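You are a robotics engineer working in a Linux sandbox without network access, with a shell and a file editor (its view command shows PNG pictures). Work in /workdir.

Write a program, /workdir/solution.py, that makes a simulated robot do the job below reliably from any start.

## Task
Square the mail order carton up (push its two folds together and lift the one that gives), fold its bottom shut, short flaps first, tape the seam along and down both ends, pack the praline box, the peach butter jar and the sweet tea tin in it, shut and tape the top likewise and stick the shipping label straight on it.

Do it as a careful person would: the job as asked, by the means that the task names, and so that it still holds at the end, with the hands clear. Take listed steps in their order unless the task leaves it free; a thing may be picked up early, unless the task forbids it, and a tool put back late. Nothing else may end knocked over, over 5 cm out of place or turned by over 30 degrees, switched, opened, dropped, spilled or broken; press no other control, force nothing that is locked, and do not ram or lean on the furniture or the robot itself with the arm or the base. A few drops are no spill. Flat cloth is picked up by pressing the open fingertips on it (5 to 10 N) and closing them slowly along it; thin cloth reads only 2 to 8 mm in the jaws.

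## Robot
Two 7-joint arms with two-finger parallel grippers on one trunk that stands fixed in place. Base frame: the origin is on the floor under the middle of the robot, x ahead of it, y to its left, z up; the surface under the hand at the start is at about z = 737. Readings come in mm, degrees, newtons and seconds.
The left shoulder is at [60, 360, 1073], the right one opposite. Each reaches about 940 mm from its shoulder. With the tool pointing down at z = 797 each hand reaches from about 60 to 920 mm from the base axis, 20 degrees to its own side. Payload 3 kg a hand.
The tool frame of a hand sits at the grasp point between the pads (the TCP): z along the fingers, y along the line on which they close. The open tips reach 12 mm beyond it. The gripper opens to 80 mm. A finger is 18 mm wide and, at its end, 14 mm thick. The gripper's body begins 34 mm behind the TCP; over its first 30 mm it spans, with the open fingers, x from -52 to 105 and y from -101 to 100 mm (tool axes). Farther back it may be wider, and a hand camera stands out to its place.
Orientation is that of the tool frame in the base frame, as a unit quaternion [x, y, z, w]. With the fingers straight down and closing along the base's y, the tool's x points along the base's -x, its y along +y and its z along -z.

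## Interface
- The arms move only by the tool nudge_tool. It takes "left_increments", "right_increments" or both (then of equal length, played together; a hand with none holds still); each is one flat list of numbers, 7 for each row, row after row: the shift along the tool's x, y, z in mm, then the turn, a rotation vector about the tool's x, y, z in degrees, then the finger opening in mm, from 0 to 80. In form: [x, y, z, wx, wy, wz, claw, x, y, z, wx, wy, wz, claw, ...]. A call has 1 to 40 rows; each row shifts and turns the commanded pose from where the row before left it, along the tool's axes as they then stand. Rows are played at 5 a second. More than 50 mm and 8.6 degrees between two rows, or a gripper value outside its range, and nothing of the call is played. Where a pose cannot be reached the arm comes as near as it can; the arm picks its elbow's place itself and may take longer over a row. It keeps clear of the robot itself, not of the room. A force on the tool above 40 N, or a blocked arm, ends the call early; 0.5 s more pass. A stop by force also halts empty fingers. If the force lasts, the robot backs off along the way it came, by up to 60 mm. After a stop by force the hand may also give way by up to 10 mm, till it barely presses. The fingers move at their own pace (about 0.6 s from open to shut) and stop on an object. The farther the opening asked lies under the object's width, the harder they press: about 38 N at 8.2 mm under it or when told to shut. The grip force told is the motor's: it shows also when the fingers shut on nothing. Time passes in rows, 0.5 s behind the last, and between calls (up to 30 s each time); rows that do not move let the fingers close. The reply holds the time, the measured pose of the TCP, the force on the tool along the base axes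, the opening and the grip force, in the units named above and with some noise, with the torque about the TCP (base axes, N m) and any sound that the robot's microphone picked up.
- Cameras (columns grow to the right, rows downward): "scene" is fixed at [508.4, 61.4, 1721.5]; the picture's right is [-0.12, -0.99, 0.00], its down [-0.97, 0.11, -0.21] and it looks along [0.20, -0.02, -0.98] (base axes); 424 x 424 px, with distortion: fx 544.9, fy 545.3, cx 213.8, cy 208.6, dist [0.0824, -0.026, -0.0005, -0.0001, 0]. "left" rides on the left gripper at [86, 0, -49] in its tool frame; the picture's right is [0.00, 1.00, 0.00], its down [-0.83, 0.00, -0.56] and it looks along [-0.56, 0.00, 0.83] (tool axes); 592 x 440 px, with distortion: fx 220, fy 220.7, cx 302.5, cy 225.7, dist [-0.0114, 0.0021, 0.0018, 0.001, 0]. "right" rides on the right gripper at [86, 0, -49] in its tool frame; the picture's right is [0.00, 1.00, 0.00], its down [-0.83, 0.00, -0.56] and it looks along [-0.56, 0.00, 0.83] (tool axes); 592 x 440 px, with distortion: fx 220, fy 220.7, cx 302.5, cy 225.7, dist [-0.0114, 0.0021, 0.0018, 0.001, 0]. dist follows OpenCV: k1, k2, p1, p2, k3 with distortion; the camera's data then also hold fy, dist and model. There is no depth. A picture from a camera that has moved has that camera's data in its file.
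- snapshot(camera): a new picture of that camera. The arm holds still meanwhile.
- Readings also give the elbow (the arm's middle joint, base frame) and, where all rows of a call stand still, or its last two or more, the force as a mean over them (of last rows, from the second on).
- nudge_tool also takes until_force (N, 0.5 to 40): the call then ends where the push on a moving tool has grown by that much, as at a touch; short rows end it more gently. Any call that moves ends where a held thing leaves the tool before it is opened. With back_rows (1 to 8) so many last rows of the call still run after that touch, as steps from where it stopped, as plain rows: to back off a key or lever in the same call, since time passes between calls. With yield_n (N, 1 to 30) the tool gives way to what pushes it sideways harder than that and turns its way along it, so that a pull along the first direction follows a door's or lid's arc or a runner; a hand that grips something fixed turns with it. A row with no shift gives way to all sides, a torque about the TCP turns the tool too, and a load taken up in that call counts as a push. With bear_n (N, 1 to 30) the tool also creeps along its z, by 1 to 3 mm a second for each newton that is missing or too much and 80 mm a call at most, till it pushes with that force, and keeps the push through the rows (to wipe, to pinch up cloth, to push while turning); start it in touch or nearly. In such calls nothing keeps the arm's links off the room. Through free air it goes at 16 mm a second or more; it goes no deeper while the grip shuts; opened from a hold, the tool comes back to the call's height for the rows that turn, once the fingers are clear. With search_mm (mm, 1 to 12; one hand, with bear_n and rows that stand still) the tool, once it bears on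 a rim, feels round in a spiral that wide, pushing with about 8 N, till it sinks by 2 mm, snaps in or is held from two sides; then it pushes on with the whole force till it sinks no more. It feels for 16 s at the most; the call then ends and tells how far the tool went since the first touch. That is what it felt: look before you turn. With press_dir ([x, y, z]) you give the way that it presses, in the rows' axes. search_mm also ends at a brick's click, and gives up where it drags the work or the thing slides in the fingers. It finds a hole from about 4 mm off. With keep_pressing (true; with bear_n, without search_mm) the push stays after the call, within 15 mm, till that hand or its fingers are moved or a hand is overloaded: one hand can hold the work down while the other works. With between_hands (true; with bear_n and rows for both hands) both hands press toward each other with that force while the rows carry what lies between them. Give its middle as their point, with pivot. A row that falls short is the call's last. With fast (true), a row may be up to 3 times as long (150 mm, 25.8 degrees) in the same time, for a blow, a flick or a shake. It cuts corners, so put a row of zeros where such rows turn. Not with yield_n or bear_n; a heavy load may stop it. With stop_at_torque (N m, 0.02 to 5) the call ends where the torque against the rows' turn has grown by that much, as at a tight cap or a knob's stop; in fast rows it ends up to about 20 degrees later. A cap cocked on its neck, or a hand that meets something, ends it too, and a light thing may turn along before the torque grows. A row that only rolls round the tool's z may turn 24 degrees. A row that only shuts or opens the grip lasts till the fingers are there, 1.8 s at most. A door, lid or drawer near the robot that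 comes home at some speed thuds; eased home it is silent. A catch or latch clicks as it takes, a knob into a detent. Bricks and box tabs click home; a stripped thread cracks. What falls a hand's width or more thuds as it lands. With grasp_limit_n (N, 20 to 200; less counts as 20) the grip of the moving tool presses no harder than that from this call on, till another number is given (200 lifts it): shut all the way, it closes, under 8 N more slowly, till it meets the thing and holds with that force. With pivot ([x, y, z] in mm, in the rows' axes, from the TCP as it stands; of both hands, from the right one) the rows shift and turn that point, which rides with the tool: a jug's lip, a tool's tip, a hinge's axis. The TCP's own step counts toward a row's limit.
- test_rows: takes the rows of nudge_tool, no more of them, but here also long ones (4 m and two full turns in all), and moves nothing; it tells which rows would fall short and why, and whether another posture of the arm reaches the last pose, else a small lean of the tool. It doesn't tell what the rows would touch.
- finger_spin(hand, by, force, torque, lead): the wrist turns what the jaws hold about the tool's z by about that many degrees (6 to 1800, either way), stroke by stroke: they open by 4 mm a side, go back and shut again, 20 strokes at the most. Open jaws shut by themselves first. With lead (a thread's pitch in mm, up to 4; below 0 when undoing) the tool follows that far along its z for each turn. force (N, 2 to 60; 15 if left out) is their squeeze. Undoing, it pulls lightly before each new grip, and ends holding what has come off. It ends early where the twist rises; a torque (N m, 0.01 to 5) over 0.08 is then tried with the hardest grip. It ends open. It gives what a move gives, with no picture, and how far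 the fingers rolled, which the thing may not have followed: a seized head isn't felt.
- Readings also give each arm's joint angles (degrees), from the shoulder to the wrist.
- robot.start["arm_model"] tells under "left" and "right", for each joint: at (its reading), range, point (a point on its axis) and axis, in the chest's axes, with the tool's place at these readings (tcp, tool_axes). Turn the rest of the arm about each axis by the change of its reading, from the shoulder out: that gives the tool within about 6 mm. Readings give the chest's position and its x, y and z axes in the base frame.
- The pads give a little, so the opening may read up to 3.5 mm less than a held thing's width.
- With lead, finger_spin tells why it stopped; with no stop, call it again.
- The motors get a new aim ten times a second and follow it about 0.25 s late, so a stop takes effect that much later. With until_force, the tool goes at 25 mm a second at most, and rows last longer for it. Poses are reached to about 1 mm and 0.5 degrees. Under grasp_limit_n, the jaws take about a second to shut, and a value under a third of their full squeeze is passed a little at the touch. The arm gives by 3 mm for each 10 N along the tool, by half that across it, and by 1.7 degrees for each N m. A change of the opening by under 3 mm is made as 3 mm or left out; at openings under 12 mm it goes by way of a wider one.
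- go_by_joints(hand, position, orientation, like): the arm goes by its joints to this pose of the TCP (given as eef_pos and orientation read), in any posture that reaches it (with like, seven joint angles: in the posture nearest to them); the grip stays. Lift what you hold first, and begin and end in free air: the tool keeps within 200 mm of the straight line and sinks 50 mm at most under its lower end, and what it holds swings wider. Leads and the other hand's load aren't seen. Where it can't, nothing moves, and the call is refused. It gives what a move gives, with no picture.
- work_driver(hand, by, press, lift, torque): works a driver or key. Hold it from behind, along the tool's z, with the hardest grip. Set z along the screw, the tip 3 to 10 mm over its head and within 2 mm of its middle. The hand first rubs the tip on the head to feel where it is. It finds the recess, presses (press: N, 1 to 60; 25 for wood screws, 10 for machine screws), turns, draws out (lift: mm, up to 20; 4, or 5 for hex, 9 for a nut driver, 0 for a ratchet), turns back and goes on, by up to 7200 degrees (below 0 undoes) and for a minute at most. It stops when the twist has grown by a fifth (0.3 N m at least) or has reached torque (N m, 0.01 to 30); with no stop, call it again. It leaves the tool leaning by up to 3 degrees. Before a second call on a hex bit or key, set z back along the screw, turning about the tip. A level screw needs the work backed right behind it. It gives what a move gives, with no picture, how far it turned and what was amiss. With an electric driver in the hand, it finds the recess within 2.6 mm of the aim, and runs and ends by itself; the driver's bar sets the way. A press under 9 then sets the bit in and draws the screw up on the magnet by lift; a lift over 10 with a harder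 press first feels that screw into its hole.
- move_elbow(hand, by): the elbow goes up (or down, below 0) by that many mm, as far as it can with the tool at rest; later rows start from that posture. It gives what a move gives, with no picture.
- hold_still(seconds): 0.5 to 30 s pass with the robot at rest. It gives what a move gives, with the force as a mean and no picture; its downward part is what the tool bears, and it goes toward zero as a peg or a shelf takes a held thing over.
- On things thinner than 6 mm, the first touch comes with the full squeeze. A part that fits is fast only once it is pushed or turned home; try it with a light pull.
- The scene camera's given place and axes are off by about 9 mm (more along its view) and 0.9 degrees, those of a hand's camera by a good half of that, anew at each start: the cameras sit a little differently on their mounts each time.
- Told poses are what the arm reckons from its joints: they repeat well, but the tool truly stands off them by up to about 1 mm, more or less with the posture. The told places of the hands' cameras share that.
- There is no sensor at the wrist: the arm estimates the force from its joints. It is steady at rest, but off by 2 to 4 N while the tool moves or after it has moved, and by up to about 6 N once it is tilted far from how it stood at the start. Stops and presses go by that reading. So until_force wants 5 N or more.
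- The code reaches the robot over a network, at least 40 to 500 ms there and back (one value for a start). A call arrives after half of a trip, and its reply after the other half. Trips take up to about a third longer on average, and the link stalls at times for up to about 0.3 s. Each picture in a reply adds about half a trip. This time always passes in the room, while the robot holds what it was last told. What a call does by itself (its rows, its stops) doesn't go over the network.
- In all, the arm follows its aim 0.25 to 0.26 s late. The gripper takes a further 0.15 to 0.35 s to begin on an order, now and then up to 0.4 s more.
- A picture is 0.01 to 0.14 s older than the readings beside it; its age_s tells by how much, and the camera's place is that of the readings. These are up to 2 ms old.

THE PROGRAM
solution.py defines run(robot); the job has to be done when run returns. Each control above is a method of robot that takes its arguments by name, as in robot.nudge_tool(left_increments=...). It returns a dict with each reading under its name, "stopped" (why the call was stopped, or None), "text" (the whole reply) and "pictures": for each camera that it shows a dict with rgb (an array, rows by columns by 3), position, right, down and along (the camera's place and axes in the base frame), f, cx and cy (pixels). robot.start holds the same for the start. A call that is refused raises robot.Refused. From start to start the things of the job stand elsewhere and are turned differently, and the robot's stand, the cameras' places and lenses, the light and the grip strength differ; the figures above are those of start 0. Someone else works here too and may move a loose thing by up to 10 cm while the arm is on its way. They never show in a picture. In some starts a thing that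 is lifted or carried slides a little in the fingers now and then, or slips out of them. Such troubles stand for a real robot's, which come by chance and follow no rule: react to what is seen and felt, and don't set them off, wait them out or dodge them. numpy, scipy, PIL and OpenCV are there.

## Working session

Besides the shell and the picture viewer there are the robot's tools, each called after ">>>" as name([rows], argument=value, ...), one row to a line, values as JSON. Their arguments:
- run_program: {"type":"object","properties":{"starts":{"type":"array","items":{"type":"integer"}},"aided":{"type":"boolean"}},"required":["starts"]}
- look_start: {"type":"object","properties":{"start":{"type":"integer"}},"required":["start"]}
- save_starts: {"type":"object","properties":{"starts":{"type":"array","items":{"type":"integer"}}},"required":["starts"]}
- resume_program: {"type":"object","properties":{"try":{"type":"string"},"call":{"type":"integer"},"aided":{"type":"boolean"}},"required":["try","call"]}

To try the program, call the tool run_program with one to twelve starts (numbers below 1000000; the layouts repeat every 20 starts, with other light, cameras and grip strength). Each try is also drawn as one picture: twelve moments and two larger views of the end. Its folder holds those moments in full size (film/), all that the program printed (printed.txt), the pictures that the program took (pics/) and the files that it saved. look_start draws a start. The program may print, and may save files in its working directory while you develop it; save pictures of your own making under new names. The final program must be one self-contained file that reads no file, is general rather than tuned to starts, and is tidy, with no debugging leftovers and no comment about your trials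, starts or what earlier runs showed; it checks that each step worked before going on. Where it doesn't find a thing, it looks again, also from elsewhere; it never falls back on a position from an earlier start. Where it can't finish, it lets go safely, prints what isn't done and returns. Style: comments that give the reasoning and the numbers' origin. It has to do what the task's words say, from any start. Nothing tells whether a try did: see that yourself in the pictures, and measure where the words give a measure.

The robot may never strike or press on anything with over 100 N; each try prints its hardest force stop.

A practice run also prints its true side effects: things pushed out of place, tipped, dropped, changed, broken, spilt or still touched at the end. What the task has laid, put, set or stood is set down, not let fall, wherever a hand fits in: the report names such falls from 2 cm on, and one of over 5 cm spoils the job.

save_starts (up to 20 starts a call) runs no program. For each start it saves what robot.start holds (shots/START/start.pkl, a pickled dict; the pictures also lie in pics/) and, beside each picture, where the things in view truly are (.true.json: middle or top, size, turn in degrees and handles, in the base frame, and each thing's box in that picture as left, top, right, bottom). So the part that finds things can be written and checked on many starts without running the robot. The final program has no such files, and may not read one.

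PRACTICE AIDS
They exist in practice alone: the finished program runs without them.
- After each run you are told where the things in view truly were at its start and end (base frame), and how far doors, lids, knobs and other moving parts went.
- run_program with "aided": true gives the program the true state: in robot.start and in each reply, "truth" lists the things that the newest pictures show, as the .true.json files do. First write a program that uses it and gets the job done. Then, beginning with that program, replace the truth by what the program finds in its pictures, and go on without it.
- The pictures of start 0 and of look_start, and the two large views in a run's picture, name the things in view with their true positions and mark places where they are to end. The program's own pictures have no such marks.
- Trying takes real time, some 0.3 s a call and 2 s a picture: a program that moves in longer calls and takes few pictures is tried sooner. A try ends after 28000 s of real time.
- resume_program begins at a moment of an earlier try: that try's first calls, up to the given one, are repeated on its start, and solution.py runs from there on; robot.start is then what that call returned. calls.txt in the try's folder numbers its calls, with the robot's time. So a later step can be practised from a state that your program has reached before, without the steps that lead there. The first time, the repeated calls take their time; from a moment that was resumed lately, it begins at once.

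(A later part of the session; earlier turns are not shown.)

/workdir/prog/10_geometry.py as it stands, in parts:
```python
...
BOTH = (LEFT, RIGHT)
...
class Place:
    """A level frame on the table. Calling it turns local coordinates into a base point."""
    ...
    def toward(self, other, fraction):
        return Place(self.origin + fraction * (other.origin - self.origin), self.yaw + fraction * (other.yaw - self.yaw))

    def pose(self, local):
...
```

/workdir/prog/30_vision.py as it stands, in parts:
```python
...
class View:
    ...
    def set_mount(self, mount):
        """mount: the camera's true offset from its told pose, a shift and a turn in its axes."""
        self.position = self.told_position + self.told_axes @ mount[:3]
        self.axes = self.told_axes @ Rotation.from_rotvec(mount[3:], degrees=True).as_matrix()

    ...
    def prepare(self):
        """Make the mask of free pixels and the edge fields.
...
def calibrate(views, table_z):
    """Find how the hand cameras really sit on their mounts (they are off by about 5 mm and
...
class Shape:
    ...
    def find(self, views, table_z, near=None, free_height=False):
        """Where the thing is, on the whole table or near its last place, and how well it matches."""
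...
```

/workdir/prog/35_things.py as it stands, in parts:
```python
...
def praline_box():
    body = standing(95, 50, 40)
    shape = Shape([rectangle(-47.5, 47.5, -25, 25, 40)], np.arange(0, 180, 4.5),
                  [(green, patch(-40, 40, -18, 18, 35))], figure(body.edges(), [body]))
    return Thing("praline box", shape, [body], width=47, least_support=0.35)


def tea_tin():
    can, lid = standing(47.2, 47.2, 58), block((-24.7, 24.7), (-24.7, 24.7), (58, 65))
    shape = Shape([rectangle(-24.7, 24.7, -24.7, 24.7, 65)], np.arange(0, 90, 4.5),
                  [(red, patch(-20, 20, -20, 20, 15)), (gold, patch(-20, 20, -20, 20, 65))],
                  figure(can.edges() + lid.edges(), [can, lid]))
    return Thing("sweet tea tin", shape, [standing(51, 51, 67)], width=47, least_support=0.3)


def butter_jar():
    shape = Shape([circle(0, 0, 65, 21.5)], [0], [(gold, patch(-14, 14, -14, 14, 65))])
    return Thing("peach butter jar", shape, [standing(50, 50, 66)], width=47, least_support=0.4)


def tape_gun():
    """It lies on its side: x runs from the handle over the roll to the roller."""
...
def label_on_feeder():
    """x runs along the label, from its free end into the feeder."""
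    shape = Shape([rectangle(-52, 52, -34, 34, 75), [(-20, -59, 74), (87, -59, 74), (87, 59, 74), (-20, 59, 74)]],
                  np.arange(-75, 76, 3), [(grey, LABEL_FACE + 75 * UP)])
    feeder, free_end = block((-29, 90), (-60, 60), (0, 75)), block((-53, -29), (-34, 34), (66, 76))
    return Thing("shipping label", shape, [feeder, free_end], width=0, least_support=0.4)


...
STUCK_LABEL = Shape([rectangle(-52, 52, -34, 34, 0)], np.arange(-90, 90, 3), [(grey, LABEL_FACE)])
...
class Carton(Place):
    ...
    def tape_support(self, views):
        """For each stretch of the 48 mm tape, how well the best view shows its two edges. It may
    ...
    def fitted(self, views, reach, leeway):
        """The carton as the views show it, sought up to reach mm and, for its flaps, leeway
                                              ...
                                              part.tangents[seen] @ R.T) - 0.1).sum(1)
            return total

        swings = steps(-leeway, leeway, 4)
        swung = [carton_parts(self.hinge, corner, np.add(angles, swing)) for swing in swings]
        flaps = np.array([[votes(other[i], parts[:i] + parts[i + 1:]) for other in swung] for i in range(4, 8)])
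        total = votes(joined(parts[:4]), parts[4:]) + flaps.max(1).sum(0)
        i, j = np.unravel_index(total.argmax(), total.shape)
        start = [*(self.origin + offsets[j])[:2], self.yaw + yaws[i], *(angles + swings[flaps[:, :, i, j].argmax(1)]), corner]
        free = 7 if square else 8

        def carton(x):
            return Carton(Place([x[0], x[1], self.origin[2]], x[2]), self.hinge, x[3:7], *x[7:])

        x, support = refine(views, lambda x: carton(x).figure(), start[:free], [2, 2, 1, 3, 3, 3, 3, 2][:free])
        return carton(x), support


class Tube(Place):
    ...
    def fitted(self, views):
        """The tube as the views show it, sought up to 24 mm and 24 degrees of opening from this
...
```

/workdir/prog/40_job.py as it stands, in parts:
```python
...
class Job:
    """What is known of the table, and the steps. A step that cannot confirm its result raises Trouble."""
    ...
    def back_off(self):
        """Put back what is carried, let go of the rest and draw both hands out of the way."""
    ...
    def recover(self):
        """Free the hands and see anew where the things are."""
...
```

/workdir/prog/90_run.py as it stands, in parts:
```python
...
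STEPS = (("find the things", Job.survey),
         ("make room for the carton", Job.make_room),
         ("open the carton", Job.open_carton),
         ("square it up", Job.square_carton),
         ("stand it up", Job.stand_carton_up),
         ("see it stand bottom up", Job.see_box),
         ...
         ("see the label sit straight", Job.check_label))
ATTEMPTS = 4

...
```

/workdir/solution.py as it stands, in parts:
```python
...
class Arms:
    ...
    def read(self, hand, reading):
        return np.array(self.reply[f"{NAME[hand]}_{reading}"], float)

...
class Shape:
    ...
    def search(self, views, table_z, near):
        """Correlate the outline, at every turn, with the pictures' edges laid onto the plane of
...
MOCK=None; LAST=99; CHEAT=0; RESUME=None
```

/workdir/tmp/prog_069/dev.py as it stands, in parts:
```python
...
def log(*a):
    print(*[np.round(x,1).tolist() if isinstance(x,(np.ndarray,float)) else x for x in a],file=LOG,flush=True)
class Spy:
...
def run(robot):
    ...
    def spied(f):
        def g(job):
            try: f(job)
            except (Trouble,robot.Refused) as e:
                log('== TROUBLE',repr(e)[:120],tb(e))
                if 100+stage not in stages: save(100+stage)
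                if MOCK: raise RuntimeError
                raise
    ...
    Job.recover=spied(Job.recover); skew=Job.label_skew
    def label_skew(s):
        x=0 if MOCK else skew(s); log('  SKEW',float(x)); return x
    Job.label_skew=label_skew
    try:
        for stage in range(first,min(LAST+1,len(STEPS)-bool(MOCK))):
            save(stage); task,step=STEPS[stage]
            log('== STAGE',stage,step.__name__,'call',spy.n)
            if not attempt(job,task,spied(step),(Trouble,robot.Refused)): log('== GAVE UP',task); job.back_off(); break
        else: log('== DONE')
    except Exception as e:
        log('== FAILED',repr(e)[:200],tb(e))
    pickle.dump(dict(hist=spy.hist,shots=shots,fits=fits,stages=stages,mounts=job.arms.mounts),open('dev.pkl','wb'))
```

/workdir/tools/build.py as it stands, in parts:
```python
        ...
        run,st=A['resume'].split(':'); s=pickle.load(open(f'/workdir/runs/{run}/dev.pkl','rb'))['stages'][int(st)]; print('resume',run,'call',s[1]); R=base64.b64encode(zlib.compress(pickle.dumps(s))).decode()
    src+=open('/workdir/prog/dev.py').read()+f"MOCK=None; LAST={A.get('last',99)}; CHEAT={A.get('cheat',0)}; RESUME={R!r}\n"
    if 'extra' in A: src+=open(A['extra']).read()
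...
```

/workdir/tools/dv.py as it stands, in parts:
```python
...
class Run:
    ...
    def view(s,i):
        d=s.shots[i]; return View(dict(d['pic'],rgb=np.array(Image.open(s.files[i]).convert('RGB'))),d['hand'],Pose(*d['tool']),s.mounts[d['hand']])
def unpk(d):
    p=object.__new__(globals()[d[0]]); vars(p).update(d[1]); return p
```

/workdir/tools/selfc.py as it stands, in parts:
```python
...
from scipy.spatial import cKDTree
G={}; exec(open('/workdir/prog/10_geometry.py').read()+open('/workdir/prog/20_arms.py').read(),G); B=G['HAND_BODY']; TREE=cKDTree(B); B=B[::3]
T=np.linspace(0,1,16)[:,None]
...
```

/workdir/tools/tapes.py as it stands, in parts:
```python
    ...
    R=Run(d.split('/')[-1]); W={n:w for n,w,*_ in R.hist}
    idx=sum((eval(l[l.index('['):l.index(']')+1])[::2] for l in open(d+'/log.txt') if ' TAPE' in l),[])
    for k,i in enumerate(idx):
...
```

```bash
cd /workdir && sed -n 521,800p prog/40_job.py
```

```text
            angle = 68          # well clear of the wall once it has sprung back
            self.move({RIGHT: [at_wall(a) for a in steps(furthest, angle, 7)] + [at_wall(angle).raised(120)]})
            self.tube = Tube(tube, 86)
            if self.see_tube([RIGHT]).angle > 86.5:     # folding the flaps does the rest
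                return
            furthest = min(furthest + 1 + 0.8 * (90 - self.tube.angle), 152)
            self.move({RIGHT: at_wall(angle).raised(120)})
        raise Trouble("the carton does not stay square")

    def stand_carton_up(self):
        """Take the tube 12 mm in from the end of its upper flap, let it swing under the hand and
        stand it on the spot, bottom up, the seam pointing away from the robot. It stands on the
        edges of its top flaps, so it is set 9 mm further onto the table."""
        tube, spot = self.tube, self.spot
        self.arms.release(LEFT, 30)
        upper = Pose(tube(-108, -2 * HALF_WIDTH * cos(tube.angle), SKIN + 2 * HALF_WIDTH), axes(tube.ex, tube.ey), 30)
        before = upper.backed(42)
        self.move({LEFT: [self.arms.aim[LEFT].backed(38), before._replace(R=axes(tube.ex, UP)), before],
                   RIGHT: self.parked(RIGHT).moved(-60 * spot.ey)})
        self.move({LEFT: upper}, 15)
        self.pinch_flap(LEFT)
        down = Pose(spot(9, HALF_WIDTH, TUBE_LENGTH - 12), axes(-UP, -spot.ex), 0)
        self.move({LEFT: [upper.raised(60).opened(0), down.raised(70)]}, 20, 6)
        self.arms.wait(1)               # till it hangs still
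        self.move({LEFT: down.raised(5)}, 6)
        self.move({LEFT: down}, 2)
        self.arms.release(LEFT, 20)
        self.move({LEFT: down.raised(80).opened(20)}, 20)
        self.box = Carton(spot, BOTTOM_UP)

    # ---------------------------------------------------------------------------------
    # Folding the flaps
    #
    # A crease takes a set while it is held, so each flap is kept down for a few seconds.
    # The fingers then follow it back up, so that it does not flick the carton about.
    # ---------------------------------------------------------------------------------

    def nearer_hand(self):
        """The hand that better reaches the carton's far end."""
        return LEFT if self.box(HALF_LENGTH, 0, 0)[1] > 0 else RIGHT

    def crease_short_flap(self, hand, which, aside, orientation):
        """Fold a short flap 10 degrees past flat by its edge; it then rests at about 48 degrees."""
        flap, start = self.box.flap(which, aside), self.box.angles[which]

        def pressing(angle):
            pitch = np.interp(angle, [0, 50], [8, 0]) if which == FAR else 0     # 30 mm more reach
            R = turn(self.box.ey, -pitch) @ orientation
            return tip_at(flap.by_edge(angle), R, 0, -np.sign(R[2, 0]))

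        self.move({hand: [pressing(start).raised(90), pressing(start).raised(15)], -hand: self.parked(-hand)})
        self.move({hand: pressing(start)}, 4)
        self.move({hand: [pressing(a) for a in steps(start, 100, 3.5)]})
        self.arms.wait(2)
        self.move({hand: [pressing(a) for a in (80, 65, 50)] + [pressing(48).raised(25)]}, 10)
        self.move({hand: pressing(48).raised(70)})

    def check_short_flap(self, which):
        if self.see_box((self.box.angles | {which: 48}).values()).angles[which] < FOLDED:
            raise Trouble(f"the {which} flap does not stay folded")

    def check_folded(self):
        """Long flaps that lie on the short ones rest at 46 degrees and hold those down to 80."""
        angles = self.see_box((80, 80, 46, 46)).angles
        if min(angles[LEFT], angles[RIGHT]) < FOLDED or min(angles[NEAR], angles[FAR]) < 55:
            raise Trouble("the flaps do not lie in their order")

    def fold_short_bottom_flaps(self):
        """The empty carton is too light to be pushed sideways, so its flaps are steered by their
        edges from above, or held in a pinch."""
        hand = self.nearer_hand()
        for which in (NEAR, FAR):
            if self.box.angles[which] < FOLDED:
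                # The palm goes between the long flaps; the lean lifts the camera over one of them.
                orientation = leaning(self.box.shifted(0, 0, -hand * 8), hand, 25, camera=-1)
                self.crease_short_flap(hand, which, -hand * 28, orientation)
                self.check_short_flap(which)

    def on_long_flap(self, hand, which, angle):
        """The pose that steers a long bottom flap by its edge, pressing with 5 to 9 N."""
        box, overlap = self.box, np.interp(angle, [20, 60, 90], [5, 3, 4])
        # While the flap on the hand's own side still stands, the palm has to lie along it.
        R = axes(-UP, -box.ex) if which == hand else leaning(box.shifted(0, 0, -hand * 18), hand, 0, camera=-1)
        return tip_at(box.flap(which).point(angle, FLAP, SKIN * sin(angle)) - overlap * UP, R)

    def crease_long_flap(self, hand, which, start):
        pressing = functools.partial(self.on_long_flap, hand, which)
        self.move({hand: [pressing(a) for a in steps(start, 90, 4)]})
        self.arms.wait(3)
        self.move({hand: [pressing(a) for a in (80, 70, 60, 50)] + [pressing(48).raised(45)]}, 12)

    def cover_short_flaps(self, hand):
        """Short flaps that have sprung back are in the long ones' way. So this hand holds both
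        down, a finger on each, while the other pinches a long flap at its near end and rolls it
        over them. From 42 degrees on that flap keeps them under, and this hand takes it over."""
        box, other = self.box, -hand
        start = box.angles[other]

        def pinching(angle, x=-94):
            return Pose(box.flap(other, x).point(angle, 38), axes(box.ex, box.flap(other).along(angle)))

        def on_short_flaps(y, height):
            R = leaning(box.shifted(0, 0, -hand * 5), hand, 19, camera=-1)
            return tip_at(box(0, hand * y, box.hinge + height), R, 80, -1)

        halfway = Pose(box(-180, other * 200, box.hinge + 80), axes(box.R @ [0.7, 0.5 * other, -1], UP), 36)
        taking_over = self.on_long_flap(hand, other, 49)
        self.move({other: [halfway, pinching(start, -150)], hand: on_short_flaps(-10, 130)})
        self.move({other: pinching(start), hand: on_short_flaps(-10, 60)}, 12)
        self.pinch_flap(other)
        self.move({hand: on_short_flaps(-10, -3)}, 5)
        self.move({other: [pinching(a) for a in steps(start, 42, 5)]})
        self.move({hand: [on_short_flaps(-5, 15), on_short_flaps(5, 55), on_short_flaps(5, 90).opened(0)]}, 8)
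        self.move({other: [pinching(46), pinching(50)]})
        self.move({hand: [taking_over.raised(45), taking_over.raised(10)]})
        self.move({hand: taking_over}, 3)
        self.arms.release(other, 12)
        self.move({other: pinching(50, -150)}, 10)
        self.move({other: [pinching(0, -190).moved(other * 70 * box.ey),
                           halfway.moved(other * 60 * box.ey + 30 * UP).opened(80)]})
        self.crease_long_flap(hand, other, 49)

    def fold_long_bottom_flaps(self):
        hand = self.nearer_hand()
        if self.box.angles[-hand] < FOLDED:
            self.cover_short_flaps(hand)
        start = self.box.angles[hand]
        self.move({hand: self.on_long_flap(hand, hand, start).raised(25)}, 20)
        self.move({hand: self.on_long_flap(hand, hand, start)}, 4)
        self.crease_long_flap(hand, hand, start)
        self.move({hand: self.arms.aim[hand].raised(60)})
        self.check_folded()

    def on_rim(self, x):
        """The left hand on the left wall's rim, to pin the carton (with about 14 N) while the
        near flap is pushed. The fingers are wide apart, so it cannot turn either."""
        return tip_at(self.box(x, 75, self.box.top + 7), leaning(self.box, LEFT, 13), 80, 1)

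    def spread_top(self):
        """Bend the long flaps and the near one outward, to let the palm down to the rim. Each
        goes some 50 degrees beyond where it is to rest. The long ones are pushed at the same
        time, so that the pushes cancel."""
        box = self.box

        def long_flaps(angles, lift=0):
            paths = {}
            for hand in BOTH:
                R = leaning(box, hand, 15)      # keeps the two wrists apart
                points = [box.flap(hand).from_inside(a, R[:, 2], -2 * FINGER_HALF * R[:, 0]) for a in angles]
                paths[hand] = [tip_at(point, R, 30, 1).raised(lift) for point in points]
            return paths

        def near_flap(angle):
            # The shut fingers are 28 mm thick; they lean away from the left hand.
            point = box.flap(NEAR, -30).from_inside(angle, -UP, 28 * box.ex) + 14 * box.ex
            return tip_at(point, leaning(box, RIGHT, 28), 0, 1)

        start = 10 + max(0, box.angles[LEFT], box.angles[RIGHT])
        self.move(long_flaps([start], 60))
        self.move(long_flaps([start]), 20)
        self.move(long_flaps(steps(start, -120, 7)))
        self.arms.wait(3)
        self.move(long_flaps((-90, -70, -50)), 10)
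        self.move(long_flaps([-50], 90))
        box = self.see_box((0, *SPREAD[1:]))

        start, pinning = box.angles[NEAR] + 12, self.on_rim(25)
        self.move({LEFT: [pinning.raised(110), pinning.raised(18)],
                   RIGHT: [near_flap(start).raised(70), near_flap(start)]})
        self.arms.press(LEFT, pinning, 15)
        self.move({RIGHT: [near_flap(a) for a in steps(start, -105, 6)]})
        self.arms.wait(3)
        self.move({RIGHT: [near_flap(a) for a in (-85, -63, -42)]})
        self.move({hand: self.arms.aim[hand].moved(100 * UP + hand * 40 * box.ey) for hand in BOTH})
        angles = self.see_box(SPREAD).angles
        if max(angles[NEAR], angles[LEFT], angles[RIGHT]) > -35:
            raise Trouble("the top flaps do not stay spread")

    def fold_near_top_flap(self):
        """It is spread outward, so it is pushed up from outside while the carton is pinned. From
        70 degrees on the push is downward, and the left hand makes way."""
        box = self.box

        def near_flap(angle):
            lean, pitch = np.interp(angle, [70, 95], [30, 15]), np.interp(angle, [0, 90], [20, 0])
            return box.flap(NEAR, -25).from_outside(angle, leaning(box, RIGHT, lean, pitch))

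        start, pinning = box.angles[NEAR], self.on_rim(42)
        outside = near_flap(start).moved(-35 * box.ex)
        self.arms.set_posture(RIGHT, ELBOW_OUT)
        self.move({LEFT: [pinning.raised(110), pinning.raised(18)], RIGHT: [outside.raised(120), outside]})
        self.arms.press(LEFT, pinning, 14)
        self.move({RIGHT: [near_flap(a) for a in steps(start, 70, 6)]})
        self.move({LEFT: [pinning.raised(60), pinning.moved(130 * UP + 80 * box.ey)]})
        self.move({RIGHT: [near_flap(a) for a in (80, 90, 100, 108)]})      # down to just above the goods
        self.arms.wait(3)
        self.move({RIGHT: [near_flap(a) for a in (90, 70, 50, 35)] + [near_flap(35).raised(80)]})

    def fold_short_top_flaps(self):
        if self.box.angles[NEAR] < FOLDED:
            self.fold_near_top_flap()
            self.check_short_flap(NEAR)
        if self.box.angles[FAR] < FOLDED:
            hand = self.nearer_hand()
            self.crease_short_flap(hand, FAR, hand * 15, leaning(self.box, hand, 12))
            self.check_short_flap(FAR)

    def fold_long_top_flaps(self):
        """Each hand sweeps its long flap up and over; the goods' weight keeps the carton in place.
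        The right hand holds both short flaps down until the left long flap lies on them."""
        box = self.box

        def long_flap(hand, angle):
            # Staggered by 110 mm and leaning outward, the hands miss each other over the seam.
            return box.flap(hand, -hand * 55).from_outside(angle, leaning(box, hand, 35))

        on_short_flaps = tip_at(box(-5, -25, box.hinge), leaning(box, RIGHT, 25), 80, 1)
        self.move({RIGHT: [on_short_flaps.raised(130), on_short_flaps.raised(75)], LEFT: self.parked(LEFT)})
        if box.angles[RIGHT] < 0:
            self.move({RIGHT: on_short_flaps.raised(-6)}, 8)
        for hand in BOTH:
            if hand == RIGHT:
                self.move({RIGHT: on_short_flaps.raised(70)}, 20)
            start = box.angles[hand] - 20       # the fingers come in under the spread flap
            outside = long_flap(hand, start).moved(hand * 35 * box.ey)
            self.move({hand: [outside.raised(80), outside, long_flap(hand, start)]})
            self.move({hand: [long_flap(hand, a) for a in steps(start, 92, 6)] + [long_flap(hand, 90).raised(-6)]})
        self.arms.wait(6)
        self.move({hand: [long_flap(hand, a) for a in (75, 60, 45, 30)] + [long_flap(hand, 30).raised(80)]
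                   for hand in BOTH})
        self.check_folded()

    # ---------------------------------------------------------------------------------
    # Taping
    # ---------------------------------------------------------------------------------

    def tape(self):
        self.hold_shut()
        self.take_gun()
        self.lay_tape()
        self.put_gun_back()
        self.check_tape()

    def hold_shut(self):
        """Press both long flaps down with the left hand, a finger on each, pitched back to leave
        room for the gun. It presses (18 N) near the middle, or the tape's pull would tip the carton.

        The fingers come down 10 mm outside the flaps' edges, for an edge sticks to a pad and
        then drags the carton aside."""
        box = self.box
        holding = tip_at(box(-17, 0, box.top), axes(slanting(box.ex, 38), UP), None, -1)
        wide = np.clip(2 * (HALF_WIDTH + 10 - FLAP * sin(min(box.angles[LEFT], box.angles[RIGHT]))), 64, 80)
        halfway = Pose(box(-30, 30, box.top + 140), axes(box.R @ [0.4, -0.2, -1], box.ey), wide)
        self.move({LEFT: [halfway, holding.raised(75)]})
        self.move({LEFT: holding.raised(12)}, 6)
        holding = holding.moved(5 * box.ey)     # the right palm will pass close by the left camera
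        self.move({LEFT: holding.raised(5).opened(52)}, 2)
        self.arms.press(LEFT, holding, 10)
        box = self.see_box(SHUT, holder=LEFT)
        if not -3 < box.local(holding.p)[1] < 15:
            raise Trouble("the fingers are not astride the seam")

    def take_gun(self):
        """Bring the gun over the carton, nose down. There the left camera shows whether its roller
        is where the grip puts it. A gun that has slid down in the fingers is put back and taken
        anew; up to 11 mm off, the 48 mm tape still has a good hold on both flaps."""
        box, holding = self.box, self.arms.aim[LEFT]
        way_in = [gun_at(box, 134, box.top + 60, 60).moved(-150 * box.ey), gun_at(box, 120, box.top + 50, 86)]
        for leeway in range(7, 12):
            self.take(self.gun, lambda: (RIGHT, GUN_GRIP), HARDEST)
            self.gun_home = self.gun_home or self.gun.place
            self.move({RIGHT: self.arms.aim[RIGHT].raised(30), LEFT: holding}, 5)
            lifted = self.arms.aim[RIGHT].raised(60)
            self.move({RIGHT: [lifted, lifted._replace(p=box(20, -290, box.top + 110)), *way_in]}, 20, 6)
            self.move({RIGHT: gun_at(box, 84, box.top + 36, 92)}, 10)
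            self.arms.wait(0.5)
            roller = box(84, 0, box.top + 36) + self.arms.lag(RIGHT)
            (aside, above), support = roller_offset(self.arms.picture(LEFT), roller, box.ey)
            if support > 0.35 and max(aside, -above) < leeway:
                return
```

```bash
cd /workdir && sed -n 801,1090p prog/40_job.py
```

```text
            self.move({RIGHT: way_in[::-1]}, 20, 6)
            self.put_gun_back()
        raise Trouble("the tape gun does not sit right in the fingers")

    def put_gun_back(self):
        home = self.gun_home.pose(GUN_GRIP).opened(0)
        self.travel(RIGHT, home, 25)
        self.put_down(RIGHT, home)
        self.gun.place = self.gun_home
        self.move({RIGHT: self.over(home).opened(80)})

    def roller_at(self, x, z, dip):
        """The right hand's pose with the roller's axle at x along the seam and z above the carton's top."""
        return gun_at(self.box, x, self.box.top + z, dip)

    def touch_wall(self, side, z, dip):
        """Bring the roller (12 mm in radius) up to the far (1) or the near wall (-1) until the
        tape is heard to rip off the roll, as it does where it takes hold. Gives the axle's x."""
        for gap in range(18, -4, -2):
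            self.move({RIGHT: self.roller_at(side * (END + gap), z, dip)}, 3)
            if "rip" in self.arms.heard:
                break
        return side * (END + gap)

    def lay_tape(self):
        """Roll the tape up the far wall, along the seam and down the near wall, and cut it. Its
        ends come out about 60 mm long. The roller keeps 4 mm off the carton's corners, where it
        would catch on the flaps' edges; the taut tape wraps them by itself."""
        box, gun = self.box, self.roller_at
        self.move({RIGHT: [gun(END + 25, 30, 86), gun(END + 24, -52, 86)]}, 10)
        unloaded = max(0, self.arms.lag(RIGHT)[2])      # a long carry may end some mm off its aim
        far = self.touch_wall(1, -52, 86)
        # Sideways the gun gives about 1.4 mm a newton, so it is led well into the wall.
        self.move({RIGHT: [gun(far - 3, -50, 86), gun(far - 5, -42, 85), gun(far - 6, -5, 81)]}, 3)
        self.move({RIGHT: [gun(far + 6, -2, 86), gun(far + 8, 8, 88), gun(END + 8, 16, 90), gun(END - 8, 16, 94)]}, 3)
        self.arms.press(RIGHT, gun(END - 8, 11, 94), unloaded + 3)
        self.move({RIGHT: self.arms.aim[RIGHT].moved(-18 * box.ex)}, 5)
        if self.arms.pose(RIGHT).opening > self.arms.held[RIGHT] + 5:       # the handle levers the fingers open
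            raise Trouble("the tape gun has caught on the carton")
        rolling = self.arms.aim[RIGHT].raised(self.arms.lag(RIGHT)[2] - unloaded - 4)       # 7 N
        self.pin_beside_seam()
        self.move({RIGHT: [rolling, rolling.moved(-176 * box.ex)]}, 5)
        round_corner = [gun(-END - 16 * sin(a), 16 * cos(a), 94 - 0.95 * a) for a in steps(0, 90, 15)]
        self.move({RIGHT: [*round_corner, gun(-END - 20, -15, 6)]}, 10, 4)
        near = self.touch_wall(-1, -15, 6)
        self.move({RIGHT: [gun(near + 2, -25, 6), gun(near + 2, -54, 6)]}, 4)
        self.move({RIGHT: gun(near - 5, -54, 6)}, 3)
        # Raising the handle swings the blade, 26 mm from the roller's axle, against the tape until
        # that snaps. The axle backs away meanwhile, so that the blade stays off the board.
        for dip, gap in ((40, 3), (50, 3), (55, 3), (60, 2), (64, 1), (68, -1), (70, -3)):
            self.move({RIGHT: gun(near - gap - max(0, 26 * cos(116 - dip) - 12), -54, dip)}, 40, 2)
            if "snap" in self.arms.heard:
                break
        self.move({RIGHT: gun(-END - 50, -58, dip)}, 4)
        self.move({RIGHT: gun(-END - 50, 60, dip)}, 20)
        self.move({RIGHT: gun(-END, 80, dip).moved(-250 * box.ey), LEFT: self.beside_seam().raised(120)})

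    def beside_seam(self):
        """The left hand on the left long flap, leaning out of the gun's way."""
        return tip_at(self.box(-20, 58, self.box.top), leaning(self.box, LEFT, 35), 80, 1)

    def pin_beside_seam(self):
        """Once the roller keeps the flaps down, the left hand leaves the seam and pins the carton
        at its side (16 N) against the tape's pull."""
        box, astride, beside = self.box, self.arms.aim[LEFT], self.beside_seam()
        halfway = Pose(box(-70, 130, box.top + 70), axes(box.R @ [0.4, -0.5, -1], box.ey), 80)
        away = [astride.moved(box.R @ shift) for shift in ([0, 0, 12], [-30, 0, 45], [-60, 120, 70])]
        self.move({LEFT: [*away, halfway, beside.raised(40), beside.raised(8)]})
        self.arms.press(LEFT, beside, 9)

    def check_tape(self):
        """One camera looks back at the far wall, the other at the near one; both see the seam."""
        box, hand = self.box, self.nearer_hand()
        beyond = Pose(box(160, hand * 15, box.top + 50), axes(slanting(box.ex, 25), heading(box.yaw + hand * 25)), 80)
        views = self.arms.look({hand: [self.watching(hand), beyond.raised(60), beyond], -hand: self.parked(-hand)})
        self.move({hand: [beyond.raised(60), self.parked(hand)]})
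        views += self.arms.look({-hand: viewpoint(-hand, box(-60, 0, box.top), 150, 45, 260)})
        self.move({-hand: self.watching(-hand)})
        bare = [part for part, support in box.tape_support(views).items() if support < 0.45]
        if bare:
            raise Trouble(f"no tape shows on the {' and the '.join(bare)}")

    # ---------------------------------------------------------------------------------
    # Turning the carton over and packing it
    # ---------------------------------------------------------------------------------

    def turn_over(self):
        """Turn the carton over between the fingertips of both hands, pressed on its long walls.

        The wrists have to stay above the table, so it goes in two quarter turns, with a new hold
        while it rests on its end wall. The heights along the way keep its lowest corner off the
        table, and the hands travel along x so that it ends up where it stood."""
        self.check_room()
        box = self.see_box(SHUT)

        def hold(way, gap, step):
            """way: (x, z, angle) of the point between the hands; gap: from the tips to the walls."""
            paths = {hand: [] for hand in BOTH}
            for (x, z, angle), hand in itertools.product(way, BOTH):
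                tilt = 13 * cos(angle)      # lifts the wrists; from 17 degrees on the pads lose their hold
                R = turn(box.ey, angle) @ turn(box.ex, hand * tilt) @ axes(-hand * box.ey, -UP)
                y = hand * (HALF_WIDTH + SKIN + gap + FINGER_HALF * abs(sin(tilt)))
                paths[hand].append(tip_at(box(x, y, z), R, 40))
            self.move(paths, step)

        def carry(way, step):
            hold(way, -7, step)             # a squeeze of 13 N
            if (self.arms.lag(LEFT) - self.arms.lag(RIGHT)) @ box.ey < 6:
                raise Trouble("the carton is not between the hands")

        self.move({hand: Pose(box(-60, hand * 130, 240), leaning(box, hand, 45), 40) for hand in BOTH})
        hold([(-60, 190, 0)], 25, 40)
        hold([(-60, 152, 0)], 12, 40)       # 20 mm from the taped bottom, which stiffens the walls
        carry([(-60, 152, 0)], 3)
        carry([(-60, 190, 0)], 12)
        carry([(a - 60, 190 + min(1.1 * a, 47), a) for a in steps(0, 75, 15)], 20)
        carry([(32, 220, 90), (32, 175, 90)], 15)
        carry([(32, 164, 90)], 3)           # the hold is END + 60 from the wall it now rests on
        hold([(32, 164, 90), (-35, 146, 90)], 6, 10)
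        carry([(-35, 146, 90)], 3)
        carry([(-35, 178, 90)] + [(0.8 * a - 107, 190, a) for a in steps(105, 180, 15)] + [(37, 103, 180)], 20)
        carry([(37, 91, 180)], 3)           # the second hold is 91 mm from the bottom
        hold([(37, 91, 180)], 10, 5)
        self.move({hand: [Pose(box(0, hand * 130, 150), axes(-UP - 3 * hand * box.ey, UP), 30),
                          Pose(box(0, hand * 150, 260), axes(-UP - 0.7 * hand * box.ey, -box.ex))] for hand in BOTH})
        self.box = Carton(box, UPRIGHT)

    def packing_pose(self, good, hand):
        """The praline box goes lengthwise into the far half: with the palm at the rim it stands
        on its lower edge, and settles as it is let go. The jar and the tin go side by side into
        the near half, also set down on an edge, tilted by 13 degrees to lift the palm over the
        near flap."""
        box = self.box
        if good is self.praline:
            # Near the end of the arm's reach the wrist leans back, which gains 4 mm a degree.
            lean = np.clip((20 - reach_left(hand, Pose(box(36, 0, 68), axes(-UP, -box.ex)))) / 4, 0, 8)
            return Pose(box(36 - lean, 0, 68 + lean), axes(slanting(box.ex, lean), -box.ex))
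        side = LEFT if good is self.tin else RIGHT
        height = FLOOR + (good.size[2] - 4) * cos(13) + 26 * sin(13)
        return Pose(box(-43, side * 33, height), axes(slanting(-box.ex, 13), hand * box.ey))

    def pack_good(self, good):
        def carrying(hand, grasp):
            """The way comes in from the side, above the spread flaps: that is within reach, and
            off the upright far flap."""
            start, middle, end = rolling_over(hand, good.place.pose(grasp).opened(0).raised(160),
                                              self.packing_pose(good, hand).raised(155))
            return [start, middle.moved(-max(0, self.box.local(middle.p)[0]) * self.box.ex), end]

        def choose():
            for hand, grasp in self.good_grasps(good, good.place, True):
                if self.can_fetch(hand, good.place.pose(grasp), carrying(hand, grasp)):
                    return hand, grasp
            raise Trouble(f"the {good.name} cannot be packed from where it is")

        hand, grasp = self.take(good, choose, GENTLE)
        end = self.packing_pose(good, hand)
        self.move({hand: [self.arms.aim[hand].raised(40), *carrying(hand, grasp)], -hand: self.parked(-hand)})
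        self.put_down(hand, end.raised(1), leeway=18)       # slid further than that, it would have fallen
        for pose in (end.raised(170).opened(80), viewpoint(hand, end.p, 130, 5, 280)):
            views = self.arms.look({hand: pose})
            place, support = good.shape.find(views, self.table_z + FLOOR, Place(end.p, self.box.yaw))
            # The walls hide a part of its outline, so less support will do than on the table.
            if support > 0.6 * good.least_support and self.box.contains(place):
                self.on_table.remove(good)
                self.see_box()
                return
        raise Trouble(f"the {good.name} does not show in the carton")

    def pack(self):
        for good in self.goods:
            if good in self.on_table:
                self.pack_good(good)

    # ---------------------------------------------------------------------------------
    # The label
    # ---------------------------------------------------------------------------------

    def see_label(self):
        """Look at the label from close by, until it shows where it was expected."""
        for _ in range(4):
            before = self.label.place
            views = self.arms.look({LEFT: [self.parked(LEFT), viewpoint(LEFT, before(-20, 0, 75), 150, 50, 230)]})
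            if not self.locate(self.label, views, before):
                self.seek(self.label)
            elif before.distance(self.label.place) < 8:
                return
        raise Trouble("the label cannot be made out on its feeder")

    def peeling(self):
        """The poses before the label, pinching its free end (which has no glue), and with the
        label drawn its own length up and back off the feeder. The fingers dip by 35 degrees to
        keep the wrist above the table."""
        place = self.label.place
        pinch = Pose(place(-44.5, 0, 92), axes(slanting(place.ex, 55), place.ey), 40)
        return pinch.moved(-40 * place.ex - 7 * UP), pinch, pinch.moved(58 * UP - 89 * place.ex).opened(0)

    def make_way_to_label(self):
        """The hand comes at the label low down. If the parcel is within 10 mm of its way, push it
        along the table's edge with two spread fingers, which keep it from turning."""
        before, pinch, peeled = self.peeling()
        swept = np.vstack([hand_points(pose) for pose in (before, pinch, pinch.toward(peeled, 0.5), peeled)])
        for _ in range(3):
            box = self.see_box(SHUT)
            parcel = standing(2 * HALF_LENGTH, 2 * HALF_WIDTH, box.top)
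            if parcel.gap(box.local(swept)) > 10:
                return
            shift = next(s for s in itertools.count(0, 5) if parcel.gap(box.local(swept + s * self.edge.ey)) > 22)
            beside = tip_at(box(0, HALF_WIDTH + 12, 64), leaning(box, LEFT, 15), 80, -1)
            self.move({LEFT: [beside.raised(120), beside.raised(55)], RIGHT: self.parked(RIGHT)})
            self.move({LEFT: [beside, beside.moved(-(shift + 10) * self.edge.ey)]}, 5)
            self.box = Carton(Place(box.origin - shift * self.edge.ey, box.yaw), UPRIGHT, SHUT)
            self.move({LEFT: self.arms.aim[LEFT].moved(20 * box.ey + 120 * UP)}, 15)
        raise Trouble("the parcel stays in the way to the label")

    def peel_label(self):
        before, pinch, peeled = self.peeling()
        self.arms.set_posture(LEFT, ELBOW_OUT)
        self.move({LEFT: before.raised(100)})
        self.move({LEFT: before}, 10)
        # The closing fingers tilt the label's end up, so the hand rises with it.
        self.move({LEFT: [pinch.raised(-below).opened(12 + 4 * below) for below in range(7, -1, -1)]}, 5)
        if not self.arms.grip(LEFT, HARDEST, -1, 2):
            raise Trouble("the fingers do not shut on the label")
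        self.move({LEFT: peeled}, 4)

    def label_skew(self):
        """Paper is too thin to be felt in the fingers, so the right camera checks that it hangs
        there, and at what angle. That is good to 3 degrees, so under 6 counts as straight."""
        tool = self.arms.pose(LEFT)

        def hanging(x):
            aside, out, skew, droop = x
            R = tool.R @ turn([0, 1, 0], skew) @ turn([1, 0, 0], droop)
            return HANGING_LABEL.posed(tool.p + tool.R @ [aside, 0, out], R)

        for azimuth in (75, 95):
            views = self.arms.look({RIGHT: viewpoint(RIGHT, tool.backed(-60).p, azimuth, 60, 260)})
            fits = [refine(views, hanging, [0, 0, skew, droop], [2, 2, 2, 3])
                    for skew in (-10, 0, 10) for droop in (0, 10)]
            (_, _, skew, _), support = max(fits, key=lambda fit: fit[1])
            if support > 0.35:
                return skew if abs(skew) > 6 else 0
        raise Trouble("the label is not in the fingers")

    def stick_label(self):
        """Set the label's far end on the carton, swing the rest down about it and dab it fast.
        As on the instruction sheet it lies lengthwise beside the seam."""
        self.see_label()
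        self.make_way_to_label()
        self.see_label()
        self.peel_label()
        box = self.box
        middle = Place(box(0, -33, box.top), box.yaw)

        def laying(angle, skew=0):
            # The first 28 mm of the label follow the fingers, which dip by 50 degrees; the other
            # 78 mm lean on its far end at this angle.
            R = axes(slanting(box.ex, 40), box.ey) @ turn([0, 1, 0], -skew)
            return Pose(middle(55 - 78 * cos(angle) - 28 * cos(50), 0, 78 * sin(angle) + 28 * sin(50)), R)

        def dabbing(x):
            return tip_at(middle(x, 0, -4), leaning(box, RIGHT, 0))     # 7 N

        aside = self.parked(RIGHT).moved(-80 * box.ey)
        self.move({LEFT: [self.arms.aim[LEFT].raised(90), laying(59).raised(27)], RIGHT: aside}, 20)
        skew = self.label_skew()
        self.move({LEFT: laying(59, skew).raised(27), RIGHT: aside})
        self.move({LEFT: laying(59, skew)}, 5)
        self.move({LEFT: [laying(a, skew) for a in steps(59, 1, 5)]})
        self.arms.release(LEFT, 14)
        clear = laying(1, skew).backed(25)      # the lower finger slides out from under the label's end
        self.move({LEFT: clear}, 3)
        self.move({LEFT: [clear.raised(100), clear.moved(200 * UP + 250 * box.ey), self.parked(LEFT)]})
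        # Four dabs with the shut fingertips, 28 mm across, cover its length.
        self.move({RIGHT: [dabbing(39).raised(70), dabbing(39).raised(20)]})
        self.move({RIGHT: [dabbing(x).raised(h) for x in (39, 13, -13, -39) for h in (16, 4, 0, 0, 0, 16)]}, 9)
        self.move({RIGHT: dabbing(-39).raised(100)})

    def check_label(self):
        """Its outline and its white paper have to show on the parcel. This also leaves the hands clear."""
        box = self.see_box()
        views = [self.arms.picture(hand) for hand in BOTH]
        top = Place(box(0, 0, box.top), box.yaw)
        place, support = STUCK_LABEL.find(views, top.origin[2], top)
        paper = place.origin + LABEL_FACE @ place.R.T
        if support < 0.4 or max(view.sample(view.tint(grey), paper).mean() for view in views) < 0.5:
            raise Trouble("the label does not show on the carton")
        if abs(wrap(place.yaw - box.yaw, 180)) > 5:
            raise Trouble("the label is crooked")
```

```bash
cd /workdir && export OMP_NUM_THREADS=1 && python - <<'E'
import re
def sub(f,a,b):
    s=open(f).read(); assert s.count(a)==1,(f,a,s.count(a)); open(f,'w').write(s.replace(a,b))
sub('prog/10_geometry.py',"""        return Place(self.origin + fraction * (other.origin - self.origin), self.yaw + fraction * (other.yaw - self.yaw))
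""","""        origin = self.origin + fraction * (other.origin - self.origin)
        return Place(origin, self.yaw + fraction * (other.yaw - self.yaw))
""")
sub('prog/35_things.py',"""        start = [*(self.origin + offsets[j])[:2], self.yaw + yaws[i], *(angles + swings[flaps[:, :, i, j].argmax(1)]), corner]
""","""        best_angles = angles + swings[flaps[:, :, i, j].argmax(1)]
        start = [*(self.origin + offsets[j])[:2], self.yaw + yaws[i], *best_angles, corner]
""")
sub('prog/40_job.py',"to pin the carton (with about 14 N) while the","to pin the carton (with 14 to 21 N) while the")
s=open('prog/90_run.py').read()
i=s.index('ATTEMPTS = 4')
s=s[:i]+'''ATTEMPTS = 4                            # for each step: chance mishaps hardly come four times in a row


def attempt(job, task, step):
    """Do a step; after a mishap, take stock and do it again. Tells whether it got done."""
    for count in range(ATTEMPTS):
        try:
            if count:
                job.recover()
            step(job)
            return True
        except Exception as mishap:     # a refused call or a useless picture counts like any Trouble
            print(f"Trying to {task}: {mishap}.")
    return False


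def run(robot):
    job = Job(robot)
    for index, (task, step) in enumerate(STEPS):
        if not attempt(job, task, step):
            print("Not done:", "; ".join(task for task, _ in STEPS[index:]))
            try:
                job.back_off()
            except (Trouble, robot.Refused) as mishap:
                print(f"The hands could not be drawn clear: {mishap}.")
            return
    print("The parcel is packed, taped and labelled.")
'''
open('prog/90_run.py','w').write(s)
sub('prog/dev.py',"            except (Trouble,robot.Refused) as e:\n                log('== TROUBLE'","            except Exception as e:\n                log('== TROUBLE'")
sub('prog/dev.py',"if MOCK: raise RuntimeError","if MOCK: raise KeyboardInterrupt")
sub('prog/dev.py',"attempt(job,task,spied(step),(Trouble,robot.Refused))","attempt(job,task,spied(step))")
sub('prog/dev.py',"    except Exception as e:\n        log('== FAILED'","    except BaseException as e:\n        log('== FAILED'")
E
sed -n 268,280p prog/40_job.py
python tools/build.py final && python - <<'E'
import ast,re,collections
src=open('/workdir/solution.py').read()
t=ast.parse(src)
defs=[n.name for n in ast.walk(t) if isinstance(n,(ast.FunctionDef,ast.ClassDef))]
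defs+=[x.id for n in t.body if isinstance(n,ast.Assign) for tg in n.targets for x in ast.walk(tg) if isinstance(x,ast.Name)]
defs+=[a.name for n in t.body if isinstance(n,(ast.Import,ast.ImportFrom)) for a in n.names]
used=collections.Counter([n.id for n in ast.walk(t) if isinstance(n,ast.Name) and isinstance(n.ctx,ast.Load)]+[n.attr for n in ast.walk(t) if isinstance(n,ast.Attribute) and isinstance(n.ctx,ast.Load)])
print('unused',[d for d in defs if not used[d] and not d.startswith('__')])
st={n.attr for n in ast.walk(t) if isinstance(n,ast.Attribute) and isinstance(n.ctx,ast.Store)}
print('attrs never read',[a for a in st if not used[a]])
print([l for l in src.splitlines() if re.search(r'truth|debug|trial|start \d|open\(|pickle|earlier run',l)])
print(len(src.splitlines()), max(map(len,src.splitlines())))
E
python -m pyflakes solution.py 2>&1 | head
```

```text
            self.move({hand: pose.raised(30).opened(0)}, 15)
        self.move({hand: pose.raised(-1).opened(0)}, 4, until_force=TOUCH)
        if self.arms.pose(hand).p[2] > pose.p[2] + leeway:
            raise Trouble("something is in the way")
        self.arms.release(hand, self.arms.held[hand] + 14)      # as wide as there is room in the carton
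        del self.taken_from[hand]
        self.move({hand: self.arms.aim[hand].raised(40)}, 10)

    def pinch_flap(self, hand):
        if not self.arms.grip(hand, FIRM, 1.5, 6):              # one layer of the 3.5 mm board
            raise Trouble(f"the flap is not in the {NAME[hand]} hand's fingers")

    # ---------------------------------------------------------------------------------
unused ['run', 'numpy']
attrs never read []
[]
2126 118
python3.13: No module named pyflakes
```

```bash
cd /workdir && cat tools/dv.py && ls runs | tail -16
```

```text
"""offline access to the program's vision"""
import glob,pickle,time,sys,os,json
from PIL import Image
for f in ('10_geometry','20_arms','30_vision','35_things','40_job'):
    exec(compile(open(f'/workdir/prog/{f}.py').read(),f'/workdir/prog/{f}.py','exec'))
np.set_printoptions(precision=1,suppress=True,linewidth=200); cv2.setNumThreads(1)
def load49(run):
    S=pickle.load(open(run+'/shots.pkl','rb')); V=[]; T={}
    Ct=np.array([[0,1,0],[-.8267,0,-.5627],[-.5627,0,.8267]]).T
    for (h,n,r,p),f in zip(S,sorted(glob.glob(run+'/pics/*.png'))[3:]):
        p=dict(p,rgb=np.array(Image.open(f).convert('RGB'))); R=np.column_stack([p[k] for k in('right','down','along')])@Ct.T
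        V.append(View(p,1 if h=='left' else -1,Pose(p['position']-R@[86,0,-49],R,80),np.zeros(6))); T.update({t['name']:t for t in r['truth']})
    calibrate(V,738)
    return V,T
def draw(view,*models,s=2):
    im=cv2.resize(view.rgb,None,fx=s,fy=s,interpolation=cv2.INTER_CUBIC)
    for m in models:
        seen=view.sees(m[0],m[2])
        for uv,q in zip(view.pixels(m[0])[seen],view.support(m[0],m[1],True)[seen]): cv2.circle(im,tuple(np.int32(np.round((uv+.5)*s-.5))),1,(0,255,0) if q>.3 else (255,0,255),-1)
    return im[::-1,::-1]
def save(ims,cols,f='/workdir/tmp/a.png'):
    h=max(i.shape[0] for i in ims); w=max(i.shape[1] for i in ims); W=np.zeros((h*((len(ims)+cols-1)//cols),w*cols,3),np.uint8)
    for k,i in enumerate(ims): W[h*(k//cols):h*(k//cols)+i.shape[0],w*(k%cols):w*(k%cols)+i.shape[1]]=i
    Image.fromarray(W).save(f)
class Run:
    def __init__(s,name):
        s.dir=f'/workdir/runs/{name}'; D=pickle.load(open(s.dir+'/dev.pkl','rb')); vars(s).update(D); s.files=sorted(glob.glob(s.dir+'/pics/*.png'))[-len(s.shots):]
    def view(s,i):
        d=s.shots[i]; return View(dict(d['pic'],rgb=np.array(Image.open(s.files[i]).convert('RGB'))),d['hand'],Pose(*d['tool']),s.mounts[d['hand']])
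def unpk(d):
    p=object.__new__(globals()[d[0]]); vars(p).update(d[1]); return p
065_start130
066_start127
066_start131
066_start132
066_start133
066_start134
066_start135
066_start136
066_start137
066_start138
066_start139
066_start140
066_start141
067_start136
068_start127
069_start127
```

```bash
cd /workdir && export OMP_NUM_THREADS=1 && cat > tmp/chk.py <<'E'
exec(open('/workdir/tools/dv.py').read())
r=Run('066_start132')
things=dict(praline=praline_box(),jar=butter_jar(),tin=tea_tin(),gun=tape_gun(),label=label_on_feeder())
V=[r.view(i) for i in range(10)]
for v in V: v.set_mount(np.zeros(6)); v.prepare()
m=calibrate(V,737); print('mounts',[abs(m[h]-r.mounts[h]).max().round(3) for h in BOTH])
worst=0
for f in r.fits:
    views=[r.view(i) for i in f['views']]; args=[unpk(a) if isinstance(a,tuple) else a for a in f['args']]; got=unpk(f['got'])
    if f['kind'] in('Carton','Tube'): p,s=unpk(f['guess']).fitted(views,*args)
    elif f['kind'] in things: p,s=things[f['kind']].shape.find(views,*args)
    elif f['stage']==17: p,s=STUCK_LABEL.find(views,*args)
    else: continue
    print(f['kind'][:4],f['stage'],round(float(np.linalg.norm((p.origin-got.origin)[:2])),1),round(s-f['sup'],2),end=' | ')
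import re
for l in open(r.dir+'/log.txt'):
    if 'TAPE' in l:
        idx=eval(re.search(r'\[[^]]*\]',l)[0]); box=[unpk(f['got']) for f in r.fits if f['kind']=='Carton' and f['views'][-1]<idx[0]][-1]
        print('\n',l.strip(),{k:round(float(v),2) for k,v in box.tape_support([r.view(i) for i in idx]).items()})
E
python tmp/chk.py
```

```text
mounts [np.float64(0.0), np.float64(0.0)]
labe 0 6.4 -0.36 | gun 0 6.1 -0.28 | labe 0 0.0 0.0 | gun 0 0.0 0.0 | pral 0 0.0 0.0 | jar 0 0.0 0.0 | tin 0 0.0 0.0 | tin 1 0.0 0.0 | tin 1 0.0 0.0 | tin 1 0.0 0.0 | jar 1 0.0 0.0 | jar 1 0.0 0.0 | jar 1 0.0 0.0 | pral 1 0.0 0.0 | pral 1 0.0 0.0 | pral 1 0.0 0.0 | Tube 2 0.0 0.0 | pral 3 0.0 0.0 | jar 3 0.0 0.0 | tin 3 0.0 0.0 | Tube 3 0.0 0.0 | Tube 3 0.0 0.0 | Cart 5 0.0 0.0 | Cart 6 0.0 0.0 | Cart 6 0.0 0.0 | Cart 7 0.0 0.0 | Cart 8 0.0 0.0 | gun 8 0.0 0.0 | gun 8 0.0 0.0 | pral 9 0.0 0.0 | jar 9 0.0 0.0 | tin 9 0.0 0.0 | tin 9 0.0 0.0 | Cart 9 0.0 0.0 | Cart 10 0.0 0.0 | Cart 11 0.0 0.0 | Cart 11 0.0 0.0 | pral 12 0.0 0.0 | pral 12 0.0 0.0 | pral 12 0.0 0.0 | Cart 12 0.0 0.0 | jar 12 0.0 0.0 | jar 12 0.0 0.0 | jar 12 0.0 0.0 | Cart 12 0.0 0.0 | tin 12 0.0 0.0 | tin 12 0.0 0.0 | tin 12 0.0 0.0 | Cart 12 0.0 0.0 | Cart 13 0.0 0.0 | Cart 13 0.0 0.0 | Cart 14 0.0 0.0 | Cart 15 0.0 0.0 | gun 15 0.0 0.0 | gun 15 0.0 0.0 | labe 16 0.0 0.0 | Cart 16 0.0 0.0 | labe 16 0.0 0.0 | Cart 17 0.0 0.0 | shap 17 0.0 0.0 | 
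 TAPE [41, 42, 43] [0.94, 0.93, 0.75, 0.88] {'far end': 0.94, "seam's far half": 0.93, "seam's near half": 0.75, 'near end': 0.88}

 TAPE [83, 84, 85] [0.94, 0.94, 0.81, 0.86] {'far end': 0.94, "seam's far half": 0.94, "seam's near half": 0.81, 'near end': 0.86}
```

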